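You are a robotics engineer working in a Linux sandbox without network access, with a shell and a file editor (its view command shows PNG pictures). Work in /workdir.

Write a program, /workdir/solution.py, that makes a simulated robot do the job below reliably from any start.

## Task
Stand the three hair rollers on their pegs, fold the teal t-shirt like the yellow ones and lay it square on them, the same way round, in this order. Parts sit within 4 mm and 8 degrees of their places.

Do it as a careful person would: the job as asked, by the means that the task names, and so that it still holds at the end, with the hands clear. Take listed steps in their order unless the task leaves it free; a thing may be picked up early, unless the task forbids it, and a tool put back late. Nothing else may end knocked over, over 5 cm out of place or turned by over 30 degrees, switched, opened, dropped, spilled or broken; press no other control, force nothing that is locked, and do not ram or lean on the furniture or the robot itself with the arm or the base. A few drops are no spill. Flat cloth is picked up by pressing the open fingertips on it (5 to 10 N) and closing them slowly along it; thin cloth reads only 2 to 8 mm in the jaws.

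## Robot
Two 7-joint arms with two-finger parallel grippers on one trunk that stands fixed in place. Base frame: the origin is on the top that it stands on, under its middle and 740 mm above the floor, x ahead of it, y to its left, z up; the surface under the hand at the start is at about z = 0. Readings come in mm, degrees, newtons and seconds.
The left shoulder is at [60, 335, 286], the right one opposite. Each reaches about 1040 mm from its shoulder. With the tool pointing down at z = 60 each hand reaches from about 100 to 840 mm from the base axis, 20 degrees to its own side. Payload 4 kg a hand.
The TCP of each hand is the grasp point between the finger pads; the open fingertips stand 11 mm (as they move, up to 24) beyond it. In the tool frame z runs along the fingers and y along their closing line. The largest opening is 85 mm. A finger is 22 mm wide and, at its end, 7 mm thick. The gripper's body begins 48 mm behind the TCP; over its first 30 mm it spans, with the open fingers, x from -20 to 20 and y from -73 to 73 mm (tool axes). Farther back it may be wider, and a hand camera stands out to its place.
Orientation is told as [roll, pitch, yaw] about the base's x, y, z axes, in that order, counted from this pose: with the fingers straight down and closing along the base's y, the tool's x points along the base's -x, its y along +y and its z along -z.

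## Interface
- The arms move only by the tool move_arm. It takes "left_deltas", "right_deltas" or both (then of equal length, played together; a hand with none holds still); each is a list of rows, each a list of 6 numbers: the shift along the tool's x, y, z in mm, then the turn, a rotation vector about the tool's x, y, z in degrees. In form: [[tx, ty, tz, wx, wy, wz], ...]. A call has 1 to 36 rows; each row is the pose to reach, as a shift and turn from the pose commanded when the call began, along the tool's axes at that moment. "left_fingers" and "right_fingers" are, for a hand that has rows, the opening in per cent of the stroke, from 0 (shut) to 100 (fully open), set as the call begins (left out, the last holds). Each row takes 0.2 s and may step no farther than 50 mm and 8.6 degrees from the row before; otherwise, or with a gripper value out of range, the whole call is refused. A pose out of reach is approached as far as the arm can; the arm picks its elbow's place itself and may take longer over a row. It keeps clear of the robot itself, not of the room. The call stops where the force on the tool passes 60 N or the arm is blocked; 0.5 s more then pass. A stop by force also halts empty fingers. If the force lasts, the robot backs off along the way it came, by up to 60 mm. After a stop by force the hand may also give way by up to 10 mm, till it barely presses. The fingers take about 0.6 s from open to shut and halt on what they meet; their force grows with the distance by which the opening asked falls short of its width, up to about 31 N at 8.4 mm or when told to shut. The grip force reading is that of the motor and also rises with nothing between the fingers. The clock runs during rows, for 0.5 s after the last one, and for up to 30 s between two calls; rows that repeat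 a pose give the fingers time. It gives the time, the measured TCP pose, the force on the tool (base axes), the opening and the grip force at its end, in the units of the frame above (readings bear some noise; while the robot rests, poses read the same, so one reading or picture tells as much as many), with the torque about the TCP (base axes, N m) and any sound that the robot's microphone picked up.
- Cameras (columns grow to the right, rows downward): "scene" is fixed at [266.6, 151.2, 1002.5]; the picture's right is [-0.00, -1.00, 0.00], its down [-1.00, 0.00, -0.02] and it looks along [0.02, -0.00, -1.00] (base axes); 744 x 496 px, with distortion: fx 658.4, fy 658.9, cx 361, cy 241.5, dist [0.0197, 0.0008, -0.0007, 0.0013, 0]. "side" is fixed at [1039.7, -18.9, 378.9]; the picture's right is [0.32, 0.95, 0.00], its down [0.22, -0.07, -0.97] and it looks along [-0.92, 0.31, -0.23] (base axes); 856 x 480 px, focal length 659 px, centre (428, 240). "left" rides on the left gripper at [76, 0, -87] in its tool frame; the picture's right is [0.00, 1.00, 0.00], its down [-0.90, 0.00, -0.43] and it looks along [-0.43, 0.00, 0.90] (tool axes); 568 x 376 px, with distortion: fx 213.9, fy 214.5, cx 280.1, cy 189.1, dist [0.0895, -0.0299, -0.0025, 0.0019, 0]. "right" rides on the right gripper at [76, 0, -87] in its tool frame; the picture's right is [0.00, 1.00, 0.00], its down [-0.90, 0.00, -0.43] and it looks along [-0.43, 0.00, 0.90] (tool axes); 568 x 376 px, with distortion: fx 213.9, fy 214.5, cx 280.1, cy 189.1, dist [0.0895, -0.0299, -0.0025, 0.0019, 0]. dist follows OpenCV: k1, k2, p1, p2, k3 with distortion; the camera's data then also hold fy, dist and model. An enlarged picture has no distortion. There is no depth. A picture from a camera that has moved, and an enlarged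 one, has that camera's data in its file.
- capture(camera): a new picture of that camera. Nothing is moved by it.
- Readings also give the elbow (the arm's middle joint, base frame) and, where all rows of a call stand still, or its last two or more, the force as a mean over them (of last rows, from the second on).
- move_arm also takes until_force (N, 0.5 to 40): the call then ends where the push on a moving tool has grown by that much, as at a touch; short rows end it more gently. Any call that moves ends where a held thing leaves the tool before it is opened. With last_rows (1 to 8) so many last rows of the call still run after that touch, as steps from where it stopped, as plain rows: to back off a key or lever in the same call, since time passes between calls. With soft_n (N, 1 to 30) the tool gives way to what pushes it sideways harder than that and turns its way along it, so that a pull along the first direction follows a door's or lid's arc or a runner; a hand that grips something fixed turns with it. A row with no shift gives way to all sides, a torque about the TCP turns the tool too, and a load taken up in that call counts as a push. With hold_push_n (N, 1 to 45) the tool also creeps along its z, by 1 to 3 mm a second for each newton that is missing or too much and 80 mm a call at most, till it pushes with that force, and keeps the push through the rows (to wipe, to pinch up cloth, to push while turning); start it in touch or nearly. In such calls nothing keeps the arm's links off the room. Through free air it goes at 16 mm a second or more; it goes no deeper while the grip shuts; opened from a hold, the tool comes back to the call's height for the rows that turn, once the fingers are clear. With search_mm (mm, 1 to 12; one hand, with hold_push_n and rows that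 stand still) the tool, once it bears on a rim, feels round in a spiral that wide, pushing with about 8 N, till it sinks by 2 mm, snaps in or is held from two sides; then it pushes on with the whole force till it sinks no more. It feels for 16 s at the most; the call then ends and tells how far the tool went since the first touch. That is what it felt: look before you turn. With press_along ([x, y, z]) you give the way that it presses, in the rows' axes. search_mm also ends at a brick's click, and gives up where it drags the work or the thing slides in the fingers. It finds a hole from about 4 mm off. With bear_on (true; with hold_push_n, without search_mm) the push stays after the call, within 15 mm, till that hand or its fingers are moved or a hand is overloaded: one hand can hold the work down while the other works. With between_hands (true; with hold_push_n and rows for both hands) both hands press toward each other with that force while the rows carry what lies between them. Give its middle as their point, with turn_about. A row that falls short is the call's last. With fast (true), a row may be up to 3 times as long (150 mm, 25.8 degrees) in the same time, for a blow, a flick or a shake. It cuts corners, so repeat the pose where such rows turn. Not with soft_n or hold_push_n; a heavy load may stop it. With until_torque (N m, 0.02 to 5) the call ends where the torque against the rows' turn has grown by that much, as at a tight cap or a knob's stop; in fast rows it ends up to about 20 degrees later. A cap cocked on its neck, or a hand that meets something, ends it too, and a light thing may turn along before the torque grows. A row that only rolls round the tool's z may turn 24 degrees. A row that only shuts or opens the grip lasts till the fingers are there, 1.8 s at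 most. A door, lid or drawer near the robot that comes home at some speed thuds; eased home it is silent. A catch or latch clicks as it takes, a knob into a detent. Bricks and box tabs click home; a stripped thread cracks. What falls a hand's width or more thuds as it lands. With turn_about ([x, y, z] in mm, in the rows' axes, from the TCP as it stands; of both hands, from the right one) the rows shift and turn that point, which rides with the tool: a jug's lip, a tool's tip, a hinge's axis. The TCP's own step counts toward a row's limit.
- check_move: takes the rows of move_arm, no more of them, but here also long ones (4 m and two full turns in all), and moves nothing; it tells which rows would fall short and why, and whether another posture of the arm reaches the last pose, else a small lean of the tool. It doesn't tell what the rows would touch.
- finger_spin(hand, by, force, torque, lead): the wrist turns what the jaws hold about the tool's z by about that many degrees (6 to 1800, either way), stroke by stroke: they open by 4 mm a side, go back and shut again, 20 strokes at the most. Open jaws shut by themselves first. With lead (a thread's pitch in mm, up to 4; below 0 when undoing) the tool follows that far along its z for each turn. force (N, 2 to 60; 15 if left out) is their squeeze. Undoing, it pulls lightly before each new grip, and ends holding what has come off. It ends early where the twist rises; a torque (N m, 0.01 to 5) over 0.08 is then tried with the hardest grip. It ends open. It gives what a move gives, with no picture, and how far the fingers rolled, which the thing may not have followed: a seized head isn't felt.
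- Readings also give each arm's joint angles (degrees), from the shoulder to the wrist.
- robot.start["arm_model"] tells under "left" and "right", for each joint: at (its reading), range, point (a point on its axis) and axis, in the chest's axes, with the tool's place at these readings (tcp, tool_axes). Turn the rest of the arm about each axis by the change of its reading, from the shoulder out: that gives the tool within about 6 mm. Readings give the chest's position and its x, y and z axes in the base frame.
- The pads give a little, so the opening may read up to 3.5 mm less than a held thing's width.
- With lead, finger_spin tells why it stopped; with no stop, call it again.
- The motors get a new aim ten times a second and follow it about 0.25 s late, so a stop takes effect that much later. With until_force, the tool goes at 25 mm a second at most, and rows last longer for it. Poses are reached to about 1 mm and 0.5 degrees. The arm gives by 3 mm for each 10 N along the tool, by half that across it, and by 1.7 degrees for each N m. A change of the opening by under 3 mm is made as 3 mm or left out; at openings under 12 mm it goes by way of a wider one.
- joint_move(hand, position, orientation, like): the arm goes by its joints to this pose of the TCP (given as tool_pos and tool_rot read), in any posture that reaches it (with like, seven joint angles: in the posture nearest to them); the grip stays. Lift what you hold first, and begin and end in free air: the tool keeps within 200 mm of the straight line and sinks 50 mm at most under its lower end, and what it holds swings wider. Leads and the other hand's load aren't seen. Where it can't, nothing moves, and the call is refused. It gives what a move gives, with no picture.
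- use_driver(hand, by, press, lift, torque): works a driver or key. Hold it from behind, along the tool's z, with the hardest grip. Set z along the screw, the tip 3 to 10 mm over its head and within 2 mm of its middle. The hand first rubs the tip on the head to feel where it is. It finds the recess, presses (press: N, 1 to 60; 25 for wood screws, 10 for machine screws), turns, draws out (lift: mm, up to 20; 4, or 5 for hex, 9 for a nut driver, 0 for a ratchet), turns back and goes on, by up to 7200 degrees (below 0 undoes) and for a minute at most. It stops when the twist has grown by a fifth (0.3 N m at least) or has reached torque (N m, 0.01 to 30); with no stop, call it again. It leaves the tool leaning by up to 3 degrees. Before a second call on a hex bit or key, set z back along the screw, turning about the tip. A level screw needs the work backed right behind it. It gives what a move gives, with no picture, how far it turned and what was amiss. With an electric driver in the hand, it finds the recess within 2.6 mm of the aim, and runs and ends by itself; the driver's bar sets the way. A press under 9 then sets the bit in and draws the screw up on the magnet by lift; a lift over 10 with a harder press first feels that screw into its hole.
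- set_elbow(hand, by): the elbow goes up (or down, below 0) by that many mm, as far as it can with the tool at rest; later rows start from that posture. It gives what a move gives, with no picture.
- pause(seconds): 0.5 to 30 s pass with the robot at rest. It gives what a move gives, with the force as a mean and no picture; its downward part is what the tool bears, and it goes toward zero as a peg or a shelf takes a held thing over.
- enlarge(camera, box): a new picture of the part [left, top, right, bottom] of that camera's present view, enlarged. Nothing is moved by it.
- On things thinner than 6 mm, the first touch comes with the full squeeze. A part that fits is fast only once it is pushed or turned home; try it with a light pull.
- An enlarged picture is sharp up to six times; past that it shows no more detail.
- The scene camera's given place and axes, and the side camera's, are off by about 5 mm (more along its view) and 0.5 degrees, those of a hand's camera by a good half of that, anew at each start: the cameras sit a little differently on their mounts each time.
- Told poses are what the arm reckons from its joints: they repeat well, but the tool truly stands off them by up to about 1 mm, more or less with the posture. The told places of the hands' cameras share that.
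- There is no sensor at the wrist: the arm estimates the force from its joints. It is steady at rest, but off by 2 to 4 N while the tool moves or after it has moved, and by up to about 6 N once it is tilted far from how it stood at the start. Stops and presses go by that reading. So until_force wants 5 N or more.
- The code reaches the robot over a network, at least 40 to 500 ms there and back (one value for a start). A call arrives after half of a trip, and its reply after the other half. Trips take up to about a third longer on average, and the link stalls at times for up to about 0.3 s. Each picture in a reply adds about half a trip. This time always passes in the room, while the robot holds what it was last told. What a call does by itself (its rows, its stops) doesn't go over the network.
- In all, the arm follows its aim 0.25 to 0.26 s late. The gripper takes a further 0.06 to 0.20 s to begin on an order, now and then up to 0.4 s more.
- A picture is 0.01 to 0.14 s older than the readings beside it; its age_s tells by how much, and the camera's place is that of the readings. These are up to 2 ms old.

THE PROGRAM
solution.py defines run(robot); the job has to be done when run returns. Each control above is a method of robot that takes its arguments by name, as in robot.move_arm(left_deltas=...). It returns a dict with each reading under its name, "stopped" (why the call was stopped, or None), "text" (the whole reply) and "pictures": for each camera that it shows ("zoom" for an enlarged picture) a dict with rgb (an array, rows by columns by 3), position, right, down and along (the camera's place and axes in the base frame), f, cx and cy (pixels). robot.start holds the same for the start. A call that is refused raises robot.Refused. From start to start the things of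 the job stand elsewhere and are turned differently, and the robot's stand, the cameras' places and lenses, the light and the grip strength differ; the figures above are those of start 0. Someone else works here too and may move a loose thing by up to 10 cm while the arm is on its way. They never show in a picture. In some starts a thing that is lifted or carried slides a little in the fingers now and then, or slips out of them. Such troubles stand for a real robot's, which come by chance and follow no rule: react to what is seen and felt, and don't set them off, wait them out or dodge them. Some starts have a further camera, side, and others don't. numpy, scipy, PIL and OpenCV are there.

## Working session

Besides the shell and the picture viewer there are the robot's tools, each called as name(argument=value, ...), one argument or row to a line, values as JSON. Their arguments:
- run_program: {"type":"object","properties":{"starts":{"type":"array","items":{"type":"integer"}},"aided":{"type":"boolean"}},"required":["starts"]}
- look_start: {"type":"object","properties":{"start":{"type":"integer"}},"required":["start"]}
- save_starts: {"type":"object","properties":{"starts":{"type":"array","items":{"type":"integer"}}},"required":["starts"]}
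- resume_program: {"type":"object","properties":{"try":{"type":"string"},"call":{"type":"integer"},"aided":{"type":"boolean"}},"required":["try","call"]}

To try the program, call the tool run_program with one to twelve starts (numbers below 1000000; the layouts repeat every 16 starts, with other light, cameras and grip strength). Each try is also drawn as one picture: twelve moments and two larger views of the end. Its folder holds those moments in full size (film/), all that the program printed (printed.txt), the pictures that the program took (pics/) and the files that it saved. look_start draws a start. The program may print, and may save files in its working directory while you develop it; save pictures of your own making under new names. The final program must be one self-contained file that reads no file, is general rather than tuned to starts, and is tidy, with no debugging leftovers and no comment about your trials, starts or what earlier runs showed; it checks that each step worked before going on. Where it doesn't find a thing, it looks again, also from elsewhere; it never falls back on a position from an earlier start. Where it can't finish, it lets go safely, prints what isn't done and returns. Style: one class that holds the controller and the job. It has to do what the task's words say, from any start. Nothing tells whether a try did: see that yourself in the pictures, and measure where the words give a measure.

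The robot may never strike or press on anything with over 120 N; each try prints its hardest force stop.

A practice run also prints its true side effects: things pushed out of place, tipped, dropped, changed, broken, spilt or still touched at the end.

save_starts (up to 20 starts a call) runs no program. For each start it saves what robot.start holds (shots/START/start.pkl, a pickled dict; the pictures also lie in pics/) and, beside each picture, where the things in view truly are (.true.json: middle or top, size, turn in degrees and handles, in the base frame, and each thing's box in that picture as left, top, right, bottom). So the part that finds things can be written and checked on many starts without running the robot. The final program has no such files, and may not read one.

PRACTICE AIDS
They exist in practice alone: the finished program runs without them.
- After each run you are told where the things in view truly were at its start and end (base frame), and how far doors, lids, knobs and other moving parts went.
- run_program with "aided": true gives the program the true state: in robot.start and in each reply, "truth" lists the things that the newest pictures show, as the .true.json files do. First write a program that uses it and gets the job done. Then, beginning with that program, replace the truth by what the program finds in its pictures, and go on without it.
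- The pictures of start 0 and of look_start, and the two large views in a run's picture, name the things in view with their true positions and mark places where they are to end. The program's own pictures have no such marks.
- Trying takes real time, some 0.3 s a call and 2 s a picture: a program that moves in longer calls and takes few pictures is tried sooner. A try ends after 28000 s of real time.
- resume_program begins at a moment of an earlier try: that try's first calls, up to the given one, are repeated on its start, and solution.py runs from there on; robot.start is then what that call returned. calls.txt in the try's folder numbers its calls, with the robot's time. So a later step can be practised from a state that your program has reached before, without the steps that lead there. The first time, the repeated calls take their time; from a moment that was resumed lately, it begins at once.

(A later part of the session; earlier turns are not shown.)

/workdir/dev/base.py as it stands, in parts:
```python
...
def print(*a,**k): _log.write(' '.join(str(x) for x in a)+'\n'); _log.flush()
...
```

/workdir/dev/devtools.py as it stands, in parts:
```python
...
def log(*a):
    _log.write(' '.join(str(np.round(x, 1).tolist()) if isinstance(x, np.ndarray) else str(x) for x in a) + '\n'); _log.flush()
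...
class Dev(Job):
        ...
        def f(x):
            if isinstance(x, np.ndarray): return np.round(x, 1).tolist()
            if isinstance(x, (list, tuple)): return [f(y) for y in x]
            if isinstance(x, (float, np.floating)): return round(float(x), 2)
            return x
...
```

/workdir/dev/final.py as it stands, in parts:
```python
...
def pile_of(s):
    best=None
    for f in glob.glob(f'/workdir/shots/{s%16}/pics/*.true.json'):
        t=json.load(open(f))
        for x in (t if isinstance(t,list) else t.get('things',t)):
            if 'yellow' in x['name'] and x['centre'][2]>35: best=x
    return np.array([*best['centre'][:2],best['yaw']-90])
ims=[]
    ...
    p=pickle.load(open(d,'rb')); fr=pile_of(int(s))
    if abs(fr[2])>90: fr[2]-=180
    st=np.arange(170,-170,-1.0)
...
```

```bash
cd /workdir; python3 dev/brief.py 031; sed -i "s/    return np.array(\[\*best\['centre'\]\[:2\],best\['yaw'\]-90\])/    return np.array([*best['centre'][:2],best['yaw']-90]) if best else np.array([186,540,197.])/; s/    if abs(fr\[2\])>90: fr\[2\]-=180/    if abs(fr[2])>90 and int(s)%16!=8: fr[2]-=180/" dev/final.py; python3 dev/final.py 031; cat runs/031_start207/log.txt | cut -c1-200
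```

```text
s184(L8) reset|reset|ROLLERS 108.8|LOST the shirt is not in view t=149|LOST the shirt hangs in a bunch t=188|560|v7 tr 6.6/11.9|560|v9 tr 9.5/7.2|560|v11 tr 2.9/11.7|422|reset|v12 3.7/1.4/434|5.2?|406|5.3?|v13 STRIP w181 l468 cr6 off4 fr5.3|final misfit 11.34 out 5.21 fr 0.0|TRUE True |END t=470|reset|reset
s200(L8) reset|reset|ROLLERS 96.5|LOST the shirt is not in view t=128|reset|LOST the shirt is not in view t=172|560|v7 tr 11.2/2.8|560|v9 tr 3.5/11.4|422|reset|v10 2.4/1.3/446|1.1?|413|v11 2.3/1.3/452|5.2?|434|5.0?|v12 STRIP w177 l473 cr9 off4 fr5.0|final misfit 7.1 out 3.25 fr 0.0|TRUE True |END t=429|reset|reset
s201(L9) reset|ROLLERS 93.4|540|v4 tr 7.1/9.5|523|v6 tr 6.8/7.7|560|v8 tr 5.0/9.1|STOP#132|LOST the shirt slipped out t=271|560|v10 tr 4.5/9.7|349|v11 8.0/10.9/365|560|v14 tr 11.0/4.1|LOST the shirt is not in view t=425|560|v18 tr 11.5/3.8|560|v20 tr 4.1/10.8|422|v21 3.2/2.6/445|0.6?|416|v22 2.3/1.2/442|5.6?|429|3.6?|v23 STRIP w177 l470 cr7 off1 fr3.6|final misfit 8.39 out 2.32 fr 0.0|TRUE False|reset|FAILED dev limit t=740
s202(L10) reset|ROLLERS 76.9|560|v4 tr 2.8/10.8|422|v5 3.5/5.3/382|0.9?|345|v6 3.4/5.5/381|4.5?|353|v7 3.4/2.6/394|0.4?|400|v8 2.8/2.6/430|5.2?|407|3.9?|v9 STRIP w183 l463 cr7 off9 fr3.9|final misfit 8.15 out 1.64 fr 12892.0|TRUE False|reset|515|v13 tr 6.9/8.2|492|527|v16 tr 10.8/4.2|453|544|v19 tr 6.3/8.4|560|v21 tr 7.6/7.6|538|v23 tr 11.4/5.2|547|v25 tr 10.2/7.9|LOST the shirt's corners were not found t=653|560|v28 tr 11.7/3.5|FAILED dev limit t=743
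s205(L13) reset|ROLLERS 78.7|560|v4 tr 2.5/11.9|422|v5 3.1/1.8/442|1.9?|408|v6 3.0/1.5/451|5.0?|433|4.4?|v7 STRIP w180 l458 cr8 off2 fr4.4|final misfit 8.22 out 3.16 fr 0.0|TRUE True |END t=275|reset|reset
s206(L14) reset|ROLLERS 86.3|528|v4 tr 4.9/9.8|380|538|v7 tr 10.7/6.7|560|v9 tr 11.3/4.3|551|v11 tr 4.4/10.2|369|545|v14 tr 5.9/10.1|372|v15 7.5/8.7/400|550|v18 tr 7.7/8.0|560|v20 tr 11.7/3.6|560|v22 tr 3.9/10.9|422|v23 2.2/1.3/448|2.0?|414|v24 2.2/1.7/449|5.4?|428|4.3?|v25 STRIP w178 l464 cr4 off9 fr4.3|FAILED dev limit t=741
s207(L15) reset|reset|FAILED the roller stand was not found t=32|reset|reset
s209(L1) reset|reset|ROLLERS 95.4|549|v5 tr 6.5/9.0|478|473|560|v10 tr 3.6/9.9|364|reset|v11 3.0/8.1/358|0.6?|308|v12 2.6/4.6/390|5.2?|340|v13 4.1/7.7/378|0.8?|400|reset|v14 3.4/1.4/441|5.4?|424|3.1?|v15 STRIP w176 l460 cr7 off4 fr3.1|final misfit 9.02 out 5.07 fr 0.0|TRUE True |END t=493|reset|reset
s211(L3) reset|reset|ROLLERS 100.4|560|v4 tr 11.2/3.9|548|v6 tr 3.3/11.6|424|v7 2.7/1.7/434|1.3?|410|v8 2.7/1.5/448|5.2?|419|3.5?|v9 STRIP w180 l460 cr5 off6 fr3.5|final misfit 8.81 out 4.21 fr 0.0|TRUE True |END t=356|reset|reset
s213(L5) ROLLERS 76.1|reset|530|v4 tr 10.9/4.9|560|v6 tr 10.9/3.2|556|v8 tr 3.9/11.5|422|reset|v9 3.2/1.3/447|0.8?|417|v10 2.5/1.5/458|5.5?|443|3.5?|v11 STRIP w181 l468 cr5 off0 fr3.5|final misfit 7.7 out 4.83 fr 0.0|TRUE True |END t=386|reset|reset
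s214(L6) reset|ROLLERS 78.3|560|v4 tr 2.9/10.8|422|v5 4.2/4.9/418|1.1?|414|v6 3.9/1.1/449|4.9?|436|3.1?|v7 STRIP w179 l466 cr5 off2 fr3.1|final misfit 8.4 out 5.7 fr 0.0|TRUE True |END t=274|reset|reset
s216(L8) reset|reset|ROLLERS 95.1|LOST the shirt hangs in a bunch t=133|560|v6 tr 12.0/5.1|560|v8 tr 6.7/11.3|560|v10 tr 4.7/11.8|422|v11 4.2/3.2/444|1.2?|408|v12 3.4/1.8/444|3.3?|426|reset|3.7?|v13 STRIP w188 l467 cr10 off12 fr3.7|final misfit 7.89 out 4.22 fr 0.0|TRUE True |END t=416|reset|reset
184 u [-121. -105.  101.  113.] v [-126. -109.  112.  123.] fill 0.83
200 u [-97. -87. 115. 128.] v [-131. -118.  108.  120.] fill 0.85
201 u [-120. -110.  103.  120.] v [-131. -115.  107.  116.] fill 0.84
202 u [-108.  -96.  146.  161.] v [-112. -101.   44.   53.] fill 0.75
205 u [-123. -111.   90.   99.] v [-128. -110.  115.  121.] fill 0.87
209 u [-117. -103.  103.  113.] v [-125. -110.  117.  124.] fill 0.87
211 u [-100.  -91.  114.  130.] v [-114. -100.  125.  132.] fill 0.87
213 u [-124. -112.   92.  102.] v [-126. -112.  108.  115.] fill 0.87
214 u [-107.  -95.  115.  130.] v [-121. -109.  114.  121.] fill 0.86
216 u [-106.  -97.  116.  126.] v [-134. -117.  103.  112.] fill 0.87
#1 capture scene
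#2 move n=5 t=2.6 dt=2.6 real=3 L 414,400,270 F1,-1,2 w85.3 E132,337 J-1,10,12,103,-2,67,-154 
#3 capture left
stand [[[282.7, 418.2], False], [[336.0, 416.5], False], [[399.4, 381.4], True]] 49.21
#4 move n=3 t=5.3 dt=2.7 real=2 L 384,404,270 F2,-0,1 w85.3 E102,337 J-1,6,13,108,-1,66,-155 
#5 capture left
stand [[[282.2, 418.2], False], [[335.3, 416.4], False], [[396.7, 381.3], True]] 46.56
#6 join n=0 t=14.3 dt=9.0 real=7 R 360,-300,380 F-1,-1,-0 w85.3 E48,-340 J20,-2,14,95,0,87,-6 
#7 move n=13 t=18.4 dt=4.1 real=5 L 430,300,420 F-1,-2,2 w85.3 E120,343 J-7,9,-14,77,2,95,-7 
#8 capture left
#9 move n=3 t=20.8 dt=2.4 real=2 R 430,-199,419 F0,-1,-2 w85.3 E136,-299 J26,11,9,73,-2,96,-17 
#10 capture right
#11 join n=0 t=23.7 dt=2.9 real=2 R 360,-301,380 F1,-1,0 w85.3 E47,-340 J18,-2,13,95,0,87,-6 
#12 move n=5 t=26.3 dt=2.6 real=2 L 399,119,419 F1,-1,2 w85.3 E127,274 J44,12,16,73,-3,96,-88 
#13 capture left
#14 move n=3 t=28.7 dt=2.4 real=2 R 280,-199,421 F-0,-2,-1 w85.3 E41,-347 J30,-3,-0,89,0,100,-30 
#15 capture right
#16 move n=5 t=31.8 dt=3.1 real=3 L 279,220,420 F1,-1,2 w85.3 E33,366 J46,-6,17,92,2,99,-29 
#17 capture left
FAILED the roller stand was not found
#18 join n=0 t=37.8 dt=6.0 real=4 L 450,490,400 F-0,-2,1 w85.3 E144,416 J-43,17,-30,71,9,94,15 
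#19 join n=0 t=40.2 dt=2.4 real=2 R 360,-300,380 F0,-1,-1 w85.3 E49,-340 J18,-2,12,95,0,87,-6 
```

View /tmp/b.png

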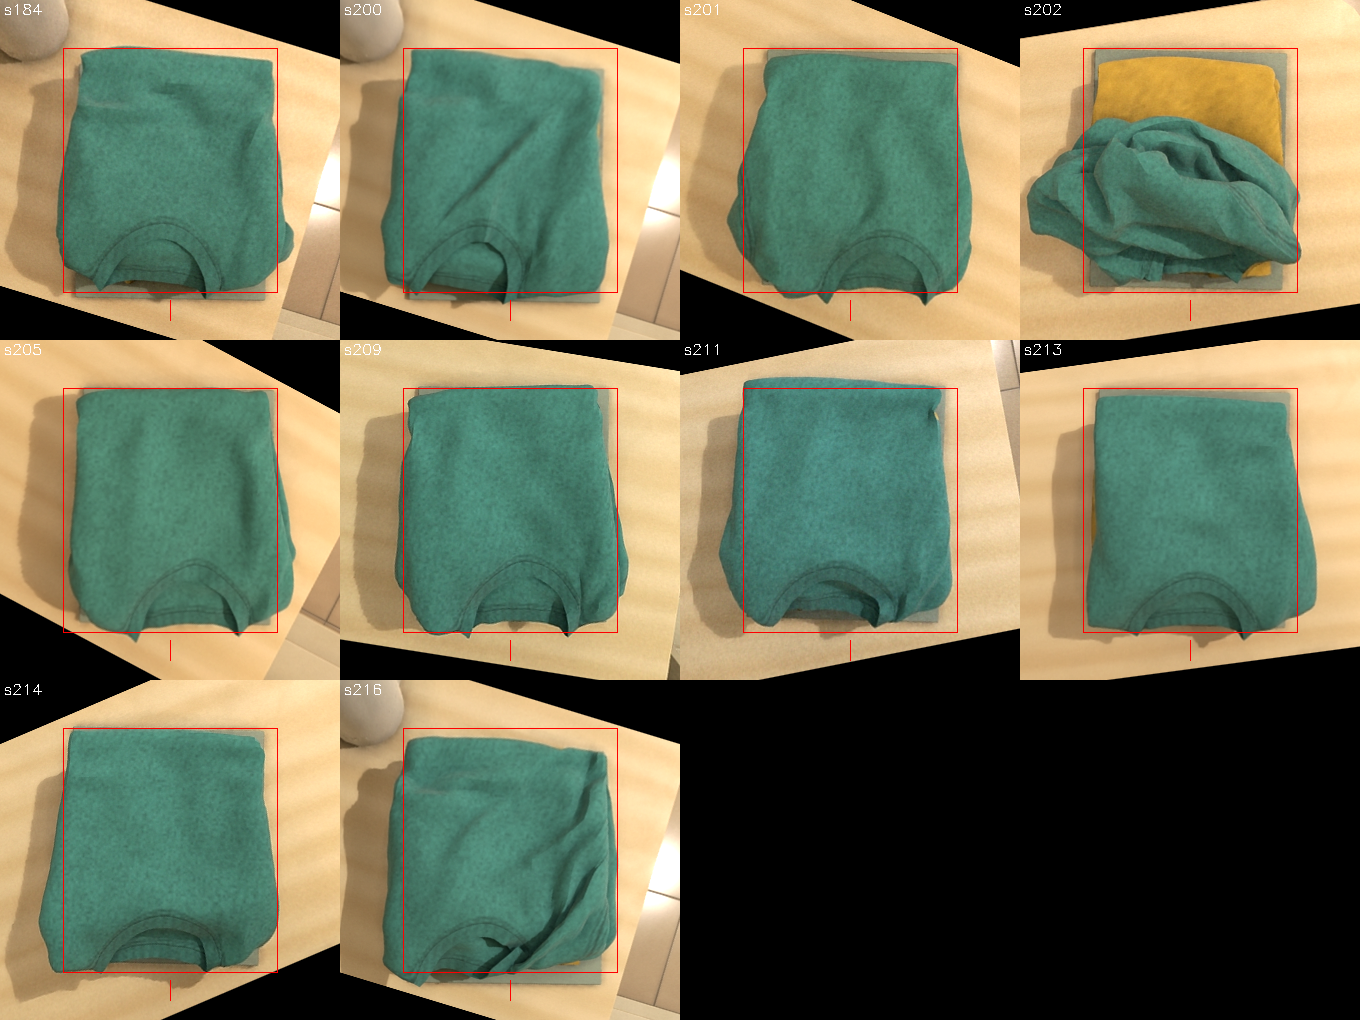

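```bash
cd /workdir; grep -A22 "^strip" runs/031_start202/log.txt | cut -c1-330; grep -h "^final" runs/031_start*/log.txt; python3 - <<'E'
import cv2,glob,numpy as np
fs=sorted(glob.glob('/workdir/runs/031_start207/pics/*.png')); print([f.split('/')[-1] for f in fs])
fs=[f for f in fs if not f.split('/')[-1].startswith('000')]
ims=[cv2.resize(cv2.imread(f),(568,376)) for f in fs][:6]
cv2.imwrite('/tmp/a.png',np.vstack([np.hstack(ims[:3]),np.hstack(ims[3:6])]))
E
```

```text
strip [112.5, 67.1, 7.0] 182.65 462.97 6.8 9.0 3.88
view 9 
#172 move n=9 t=297.7 dt=3.8 real=4 L 448,490,400 F-1,2,-1 w85.3 E142,411 J-41,16,-26,72,7,93,16 R 359,-222,380 F-2,-1,-2 w85.3 E65,-334 J21,0,1,93,0,87,-20 
#173 capture right
pile [380.3, -222.8, -11.0] 200.18 223.25
view 10 
#174 move n=5 t=301.3 dt=3.6 real=7 L 347,168,50 F-2,1,1 w50.4 E284,345 J-2,33,-29,134,24,11,38 R 360,25,53 F-1,1,-1 w50.4 E212,-118 J56,38,18,111,-40,32,-90 
#175 move n=2 t=303.1 dt=1.8 real=16 L 348,167,27 F-2,1,3 w50.8 E306,325 J2,36,-23,135,26,6,36 R 360,25,27 F0,0,2 w50.4 E229,-111 J54,41,15,111,-43,28,-87 
#176 move n=3 t=304.8 dt=1.7 real=24 L 348,167,30 F-0,-0,6 w6.5 E301,326 J2,35,-23,135,26,6,36 R 360,24,30 F-1,2,2 w6.5 E229,-113 J53,41,15,111,-43,29,-87 
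#177 move n=10 t=307.3 dt=2.5 real=39 L 344,170,318 F-1,1,-2 w6.1 E66,348 J-43,3,-62,104,-10,71,66 R 361,22,320 F-0,2,-2 w6.1 E119,-221 J64,17,29,87,-19,73,-115 
#178 move n=4 t=309.5 dt=2.2 real=26 L 303,21,338 F-1,1,-0 w6.1 E145,353 J-9,13,-66,96,5,69,34 R 297,-129,340 F-0,2,-0 w6.1 E58,-346 J60,-2,32,104,-12,77,-117 
#179 move n=7 t=312.2 dt=2.7 real=29 L 261,-133,319 F-2,-0,-1 w6.1 E244,242 J28,30,-58,80,23,72,14 R 233,-279,321 F-1,1,0 w6.1 E72,-330 J42,1,50,111,-13,95,-90 
#180 capture side
#181 move n=15 t=315.9 dt=3.7 real=49 L 500,-169,88 F-1,0,0 w6.5 E413,151 J28,71,-49,41,29,80,43 R 471,-317,87 F-1,1,0 w6.1 E384,-240 J17,52,43,88,-38,84,-61 
#182 capture side
#183 move n=4 t=317.9 dt=2.0 real=26 L 519,-156,177 F-1,-2,-2 w43.9 E399,148 J29,67,-49,30,27,93,47 R 506,-339,170 F-1,3,-3 w43.9 E374,-265 J13,49,44,75,-35,97,-66 
#184 move n=4 t=319.4 dt=1.5 real=16 L 397,-122,253 F-4,-17,1 w43.9 E317,247 J20,40,-54,76,27,67,27 R 361,-333,251 F3,16,-2 w43.6 E115,-299 J37,8,57,114,-20,69,-71 
#185 move n=11 t=322.8 dt=3.4 real=38 L 447,490,400 F-2,1,-1 w44.3 E154,368 J-18,14,6,74,-2,92,24 R 360,-222,381 F-2,0,-2 w85.0 E67,-332 J39,0,20,93,0,87,-19 
#186 capture right
#187 enlarge right
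final [[-111.1, -111.4], [152.8, 49.8]] [[-105.1, -104.6], [144.6, 44.5]] 76.81 8.15 1.64 12892.0
#188 capture side
TRUE False None
final [[-119.9, -118.5], [109.5, 121.8]] [[-108.6, -111.6], [103.9, 117.5]] 17.39 11.34 5.21 0.0
final [[-101.6, -123.4], [118.4, 120.4]] [[-95.9, -117.9], [111.3, 114.8]] 12.44 7.1 3.25 0.0
final [[-115.8, -125.3], [117.2, 113.8]] [[-110.9, -118.3], [108.8, 110.9]] 21.06 8.39 2.32 0.0
final [[-111.1, -111.4], [152.8, 49.8]] [[-105.1, -104.6], [144.6, 44.5]] 76.81 8.15 1.64 12892.0
final [[-122.3, -126.0], [96.6, 115.9]] [[-115.6, -117.8], [93.7, 114.2]] 16.25 8.22 3.16 0.0
final [[-117.9, -126.2], [107.5, 118.8]] [[-108.9, -118.1], [103.5, 116.0]] 13.35 9.02 5.07 0.0
final [[-106.6, -120.1], [118.6, 121.8]] [[-100.9, -111.3], [110.1, 120.2]] 13.15 8.81 4.21 0.0
final [[-124.9, -120.3], [97.4, 112.5]] [[-117.2, -116.1], [94.2, 110.8]] 18.89 7.7 4.83 0.0
final [[-112.2, -124.9], [119.9, 115.7]] [[-104.2, -116.5], [112.0, 114.2]] 20.09 8.4 5.7 0.0
final [[-108.4, -122.7], [119.9, 117.2]] [[-105.0, -114.9], [115.5, 113.4]] 16.33 7.89 4.22 0.0
['000_left.png', '000_right.png', '000_scene.png', '000_side.png', '001_scene.png', '003_left.png', '005_left.png', '010_left.png', '013_right.png', '017_left.png', '019_right.png', '022_left.png']
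```

View /tmp/a.png

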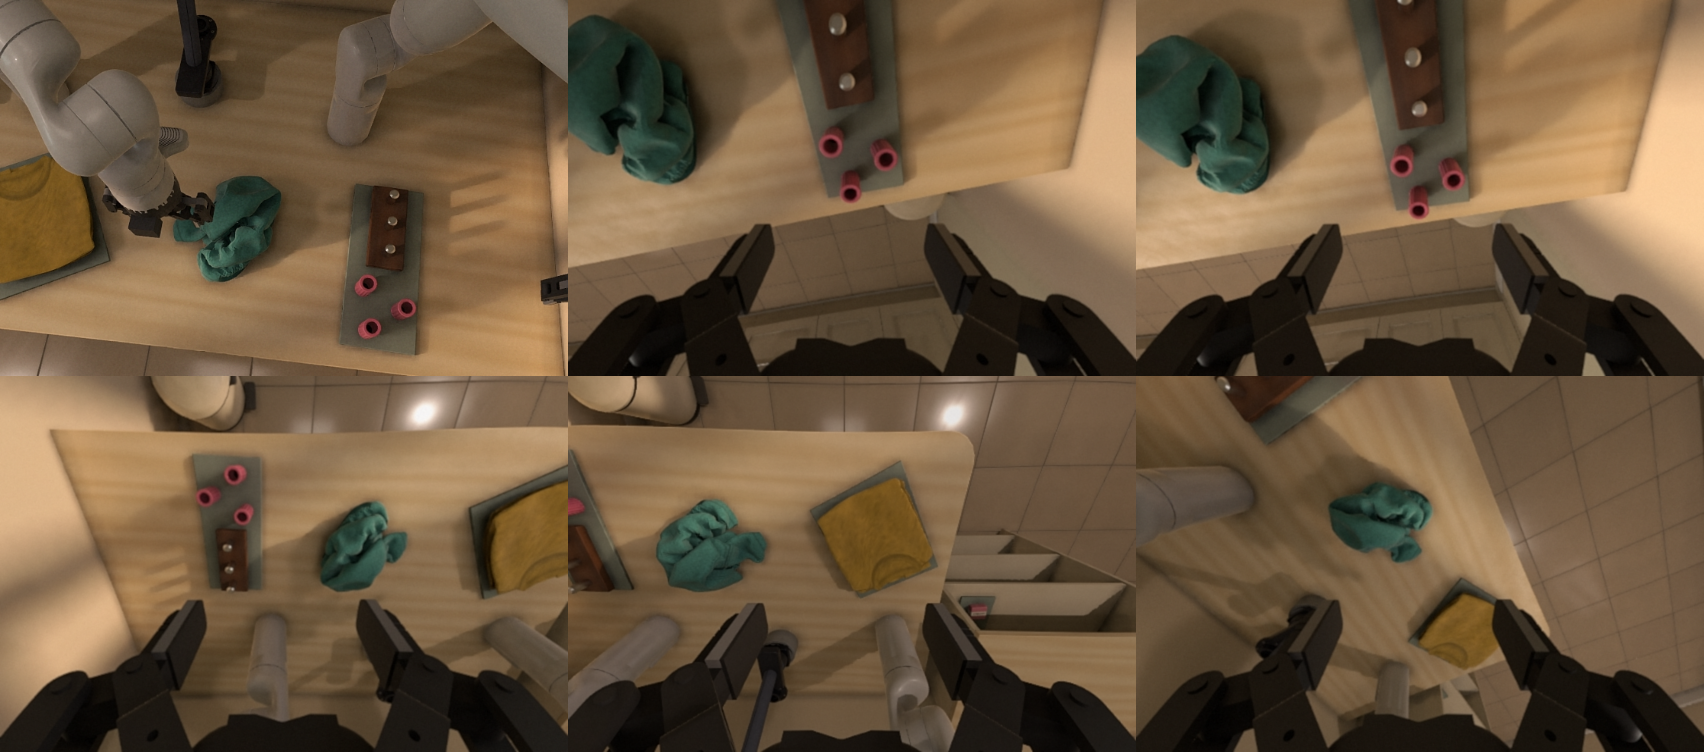

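```bash
cd /workdir; ls runs/031_start202/pics | grep side.png; ls runs/031_start202/film; python3 - <<'E'
import cv2,glob,numpy as np
fs=sorted(glob.glob('/workdir/runs/031_start202/pics/*side.png'))[-4:]
ims=[cv2.imread(f) for f in fs]
cv2.imwrite('/tmp/a.png',np.vstack([np.hstack(ims[:2]),np.hstack(ims[2:])]))
E
for r in 027 028 031; do for d in runs/${r}_start*; do echo -n "${d#runs/} "; grep -A14 "^strip" $d/log.txt | grep "move n=3" | head -1 | grep -o " w[0-9.]*" | tr -d '\n'; echo; done; done | column -c 200
```

```text
000_side.png
120_side.png
138_side.png
156_side.png
174_side.png
201_side.png
212_side.png
214_side.png
221_side.png
00_0s.png
01_34s.png
02_73s.png
03_113s.png
04_157s.png
05_229s.png
06_357s.png
07_451s.png
08_549s.png
09_598s.png
10_677s.png
11_743s.pngbash: column: command not found
```

View /tmp/a.png

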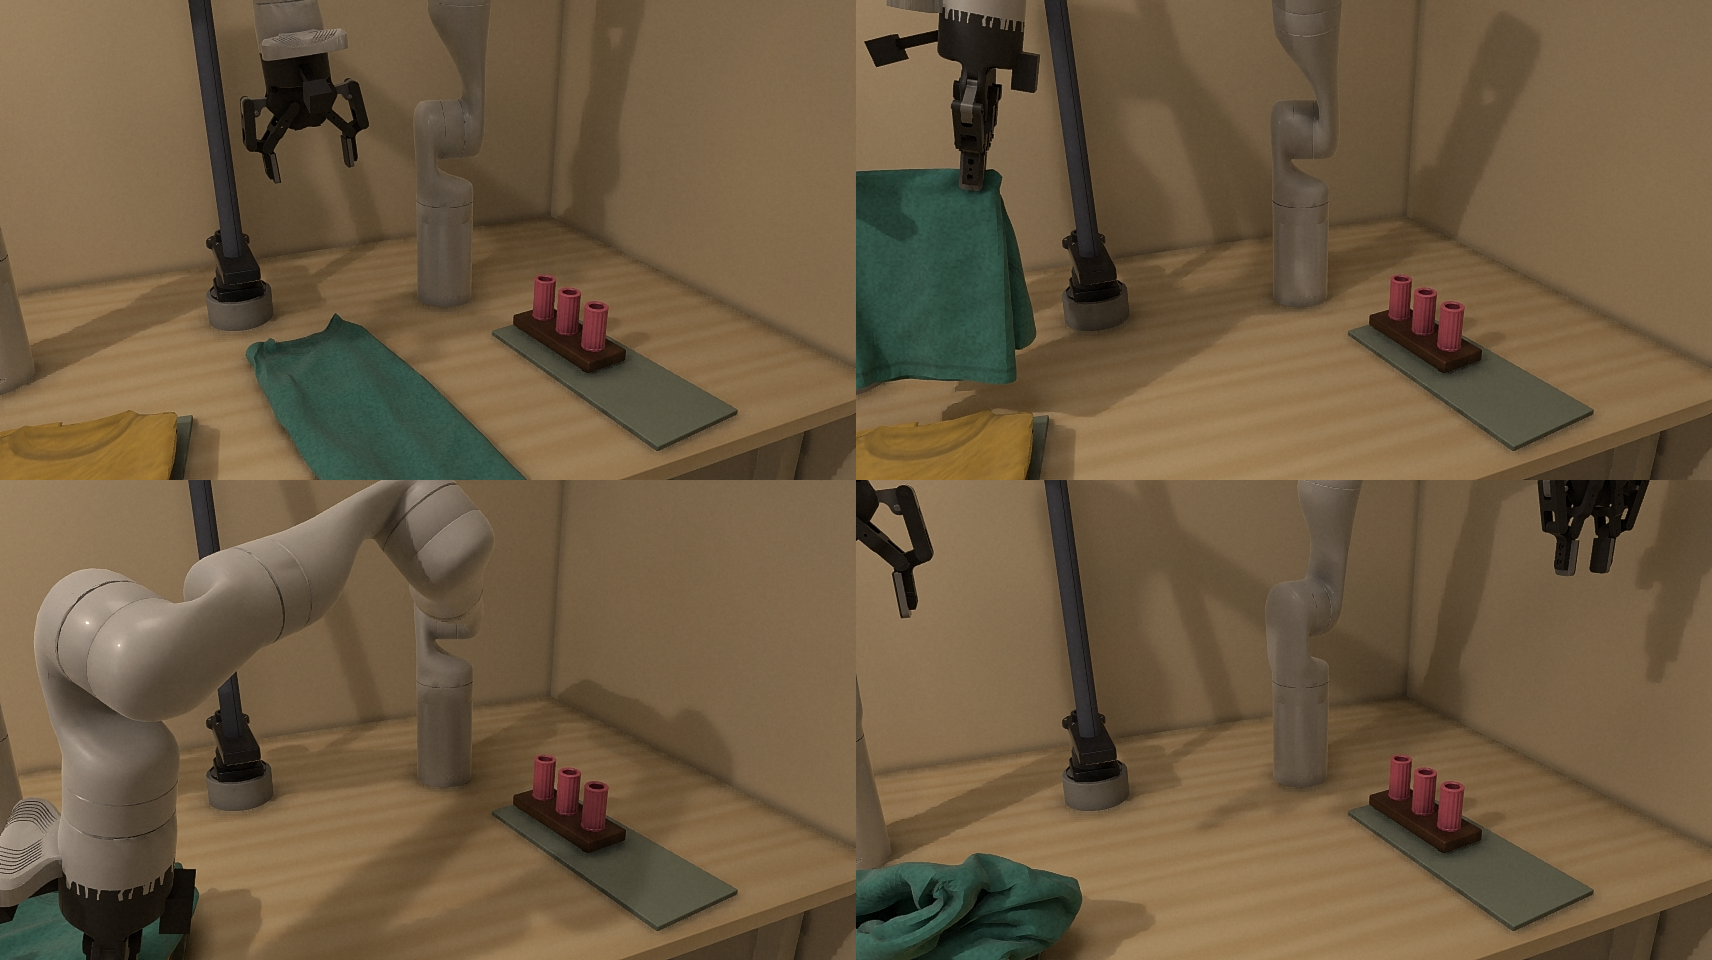

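```bash
cd /workdir; cat > dev/rel.py <<'E'
import glob,re,sys
for f in sorted(glob.glob(f'/workdir/runs/{sys.argv[1]}_start*/log.txt')):
    L=open(f).read().split('\n')
    for i,l in enumerate(L):
        if l.startswith('final'):
            M=[x for x in L[:i] if ' move ' in x][-9:]
            k=max(j for j,x in enumerate(M) if re.search(r' w\d\.\d',x))
            if ' R ' not in M[k] or ' L ' not in M[k]: continue
            print(f.split('/')[-2],' | '.join(' '.join(re.findall(r' (F\S+ w\S+)',x)) for x in M[k:k+3]), re.findall('dt=(\S+)',M[k+1]))
E
python3 dev/rel.py '0[23][16-8]' 2>/dev/null
```

```text
026_start48 F-2,-0,2 w7.0 F-2,2,-2 w4.3 | F-0,0,1 w44.1 F0,0,-2 w44.5 | F-1,1,0 w44.1 F0,2,-3 w44.5 ['2.7']
026_start48 F-2,-0,2 w7.0 F-2,2,-2 w4.3 | F-0,0,1 w44.1 F0,0,-2 w44.5 | F-1,1,0 w44.1 F0,2,-3 w44.5 ['2.7']
026_start49 F1,-2,1 w6.3 F-2,-2,4 w6.6 | F2,-1,-2 w44.4 F1,0,-1 w43.8 | F1,0,1 w44.4 F-1,-2,-0 w43.8 ['2.6']
026_start49 F1,-2,1 w6.3 F-2,-2,4 w6.6 | F2,-1,-2 w44.4 F1,0,-1 w43.8 | F1,0,1 w44.4 F-1,-2,-0 w43.8 ['2.6']
026_start51 F-0,1,2 w6.9 F-0,1,2 w6.9 | F1,1,0 w43.5 F1,0,1 w44.7 | F2,-0,-0 w43.5 F1,0,-0 w44.7 ['2.8']
026_start53 F0,-2,-1 w6.0 F-4,-0,-0 w6.5 | F1,-2,-0 w44.0 F-3,-2,-1 w44.4 | F1,-0,-1 w44.0 F-2,-3,-1 w44.4 ['2.7']
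026_start53 F0,-2,-1 w6.0 F-4,-0,-0 w6.5 | F1,-2,-0 w44.0 F-3,-2,-1 w44.4 | F1,-0,-1 w44.0 F-2,-3,-1 w44.4 ['2.7']
026_start58 F1,0,1 w6.5 F-1,1,0 w6.8 | F1,1,-0 w44.5 F1,-1,0 w43.5 | F1,0,2 w44.5 F1,-0,1 w43.5 ['2.1']
026_start58 F1,0,1 w6.5 F-1,1,0 w6.8 | F1,1,-0 w44.5 F1,-1,0 w43.5 | F1,0,2 w44.5 F1,-0,1 w43.5 ['2.1']
026_start61 F2,0,-1 w6.8 F0,-0,-1 w4.4 | F1,-1,-0 w44.9 F1,-2,-2 w44.5 | F-0,-1,-3 w44.9 F-1,-1,-2 w44.5 ['3.1']
027_start64 F-0,1,1 w6.3 F0,0,2 w4.8 | F0,-1,2 w44.3 F-0,-0,0 w44.1 | F-0,0,0 w44.3 F2,-1,0 w44.1 ['2.8']
027_start66 F-1,-2,3 w4.7 F-3,1,1 w6.8 | F1,-1,4 w43.7 F-0,1,0 w43.9 | F3,-2,3 w43.7 F-0,2,-1 w43.9 ['2.4']
027_start69 F-0,0,-0 w6.9 F-1,1,2 w3.9 | F0,-1,1 w43.5 F-0,2,2 w44.1 | F1,-0,0 w43.5 F-0,0,1 w44.1 ['2.7']
027_start69 F0,0,1 w6.0 F-0,2,1 w3.6 | F0,-1,-0 w43.5 F0,-0,0 w43.5 | F1,-1,0 w44.1 F1,1,1 w43.5 ['1.9']
027_start69 F-0,0,2 w6.0 F0,0,2 w5.1 | F1,-0,0 w44.1 F0,1,2 w44.1 | F1,1,-0 w44.1 F1,0,0 w44.1 ['2.7']
027_start69 F-1,1,1 w6.3 F0,1,2 w3.9 | F1,-0,-1 w44.1 F0,-0,0 w44.1 | F0,0,0 w44.1 F0,1,0 w44.1 ['1.9']
027_start70 F-1,-1,1 w6.4 F-0,0,-0 w4.4 | F2,-1,-0 w44.4 F-1,1,-0 w44.4 | F2,-2,-1 w44.9 F0,0,-1 w44.4 ['2.7']
027_start71 F2,-0,2 w6.4 F1,-3,1 w7.2 | F2,-0,-1 w44.4 F-0,-3,-4 w44.4 | F2,0,1 w44.4 F-1,-1,-2 w44.4 ['2.7']
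027_start73 F-3,0,-2 w6.4 F-2,-3,0 w6.0 | F-2,2,-3 w44.4 F-1,-2,1 w44.0 | F-2,-1,-4 w44.4 F-2,-1,1 w44.0 ['3.3']
027_start75 F-1,-1,2 w4.4 F-2,-0,1 w4.8 | F1,0,1 w44.3 F-1,-2,0 w44.1 | F1,-2,2 w44.3 F-1,0,-1 w44.1 ['2.8']
027_start77 F1,-0,2 w4.3 F-0,1,2 w4.0 | F0,0,0 w44.4 F-1,1,0 w43.9 | F1,-0,-1 w44.4 F-0,-0,0 w43.9 ['2.8']
027_start78 F-0,2,0 w6.5 F0,2,-0 w5.2 | F-1,1,2 w44.5 F0,2,-1 w44.5 | F0,-1,-2 w44.5 F0,1,-1 w44.5 ['3.0']
027_start79 F-1,-1,1 w7.6 F-2,0,3 w5.9 | F0,-1,-1 w44.6 F-1,-1,1 w43.9 | F0,-0,-2 w44.6 F-1,0,1 w43.9 ['3.3']
028_start80 F-0,-0,1 w7.5 F-0,-1,-2 w5.2 | F-1,2,-1 w44.5 F-1,-2,-4 w44.0 | F-1,2,-3 w44.5 F-1,-2,-3 w44.0 ['3.1']
028_start82 F-2,2,-1 w6.4 F-0,1,1 w6.7 | F-1,2,-1 w44.5 F-0,2,-1 w43.5 | F-0,1,-1 w44.5 F2,1,-1 w43.5 ['2.2']
028_start84 F1,2,1 w5.2 F-1,-1,-1 w7.2 | F0,2,0 w43.9 F0,-2,-1 w44.5 | F2,1,1 w43.9 F1,1,-0 w44.5 ['2.3']
028_start87 F-1,-2,1 w7.2 F-1,1,0 w5.2 | F-2,-1,1 w43.9 F-0,0,1 w44.4 | F0,-1,-0 w43.9 F-0,1,-1 w44.4 ['2.8']
028_start92 F-1,0,1 w6.3 F-3,1,3 w6.3 | F-1,1,-2 w44.4 F-0,-0,-1 w44.4 | F-1,-1,-1 w44.4 F-2,-2,0 w44.1 ['2.3']
031_start184 F0,1,0 w6.3 F1,1,3 w5.3 | F-0,2,-1 w44.6 F-1,0,-1 w44.6 | F-2,0,-0 w44.6 F0,0,0 w44.6 ['3.2']
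031_start200 F0,1,-1 w4.1 F0,2,0 w6.4 | F-1,3,-1 w43.5 F0,2,0 w44.4 | F-4,0,-0 w44.1 F1,0,-0 w44.4 ['2.5']
031_start201 F-0,-0,0 w4.4 F-0,0,2 w6.8 | F-0,-1,0 w44.4 F0,1,2 w44.0 | F1,0,1 w44.4 F0,1,1 w44.0 ['3.2']
031_start202 F-1,0,0 w6.5 F-1,1,0 w6.1 | F-1,-2,-2 w43.9 F-1,3,-3 w43.9 | F-4,-17,1 w43.9 F3,16,-2 w43.6 ['2.0']
031_start205 F0,-0,2 w6.8 F-1,-1,1 w4.3 | F1,0,-0 w44.0 F0,-1,-0 w44.3 | F-1,-1,0 w44.0 F1,1,0 w44.3 ['2.7']
031_start209 F-0,1,0 w4.3 F2,2,4 w5.6 | F1,1,3 w44.4 F1,-1,-1 w44.4 | F-0,1,1 w44.4 F1,-1,-1 w44.4 ['3.1']
031_start211 F-6,-2,1 w6.5 F-1,0,2 w6.1 | F-2,-1,0 w44.3 F1,-0,1 w43.9 | F-3,-2,1 w44.3 F0,-0,3 w43.9 ['2.4']
031_start213 F0,-0,2 w6.9 F-1,0,1 w4.8 | F2,0,-2 w43.5 F-0,1,-2 w44.1 | F-0,0,-1 w43.5 F1,-2,-2 w44.1 ['2.3']
031_start214 F-2,-1,2 w6.1 F0,2,2 w5.2 | F-1,-0,-0 w44.1 F-1,-0,0 w44.1 | F0,-0,-0 w44.1 F2,-0,-0 w44.1 ['2.8']
031_start216 F1,-0,0 w3.2 F1,0,4 w4.4 | F1,-0,-1 w44.1 F-0,0,4 w44.5 | F2,-0,-0 w44.1 F-1,-1,2 w44.5 ['3.1']
```

```bash
cd /workdir; python3 dev/sheet.py 031 2:21 201,206 0.55 7
```

```text
(no output)
```

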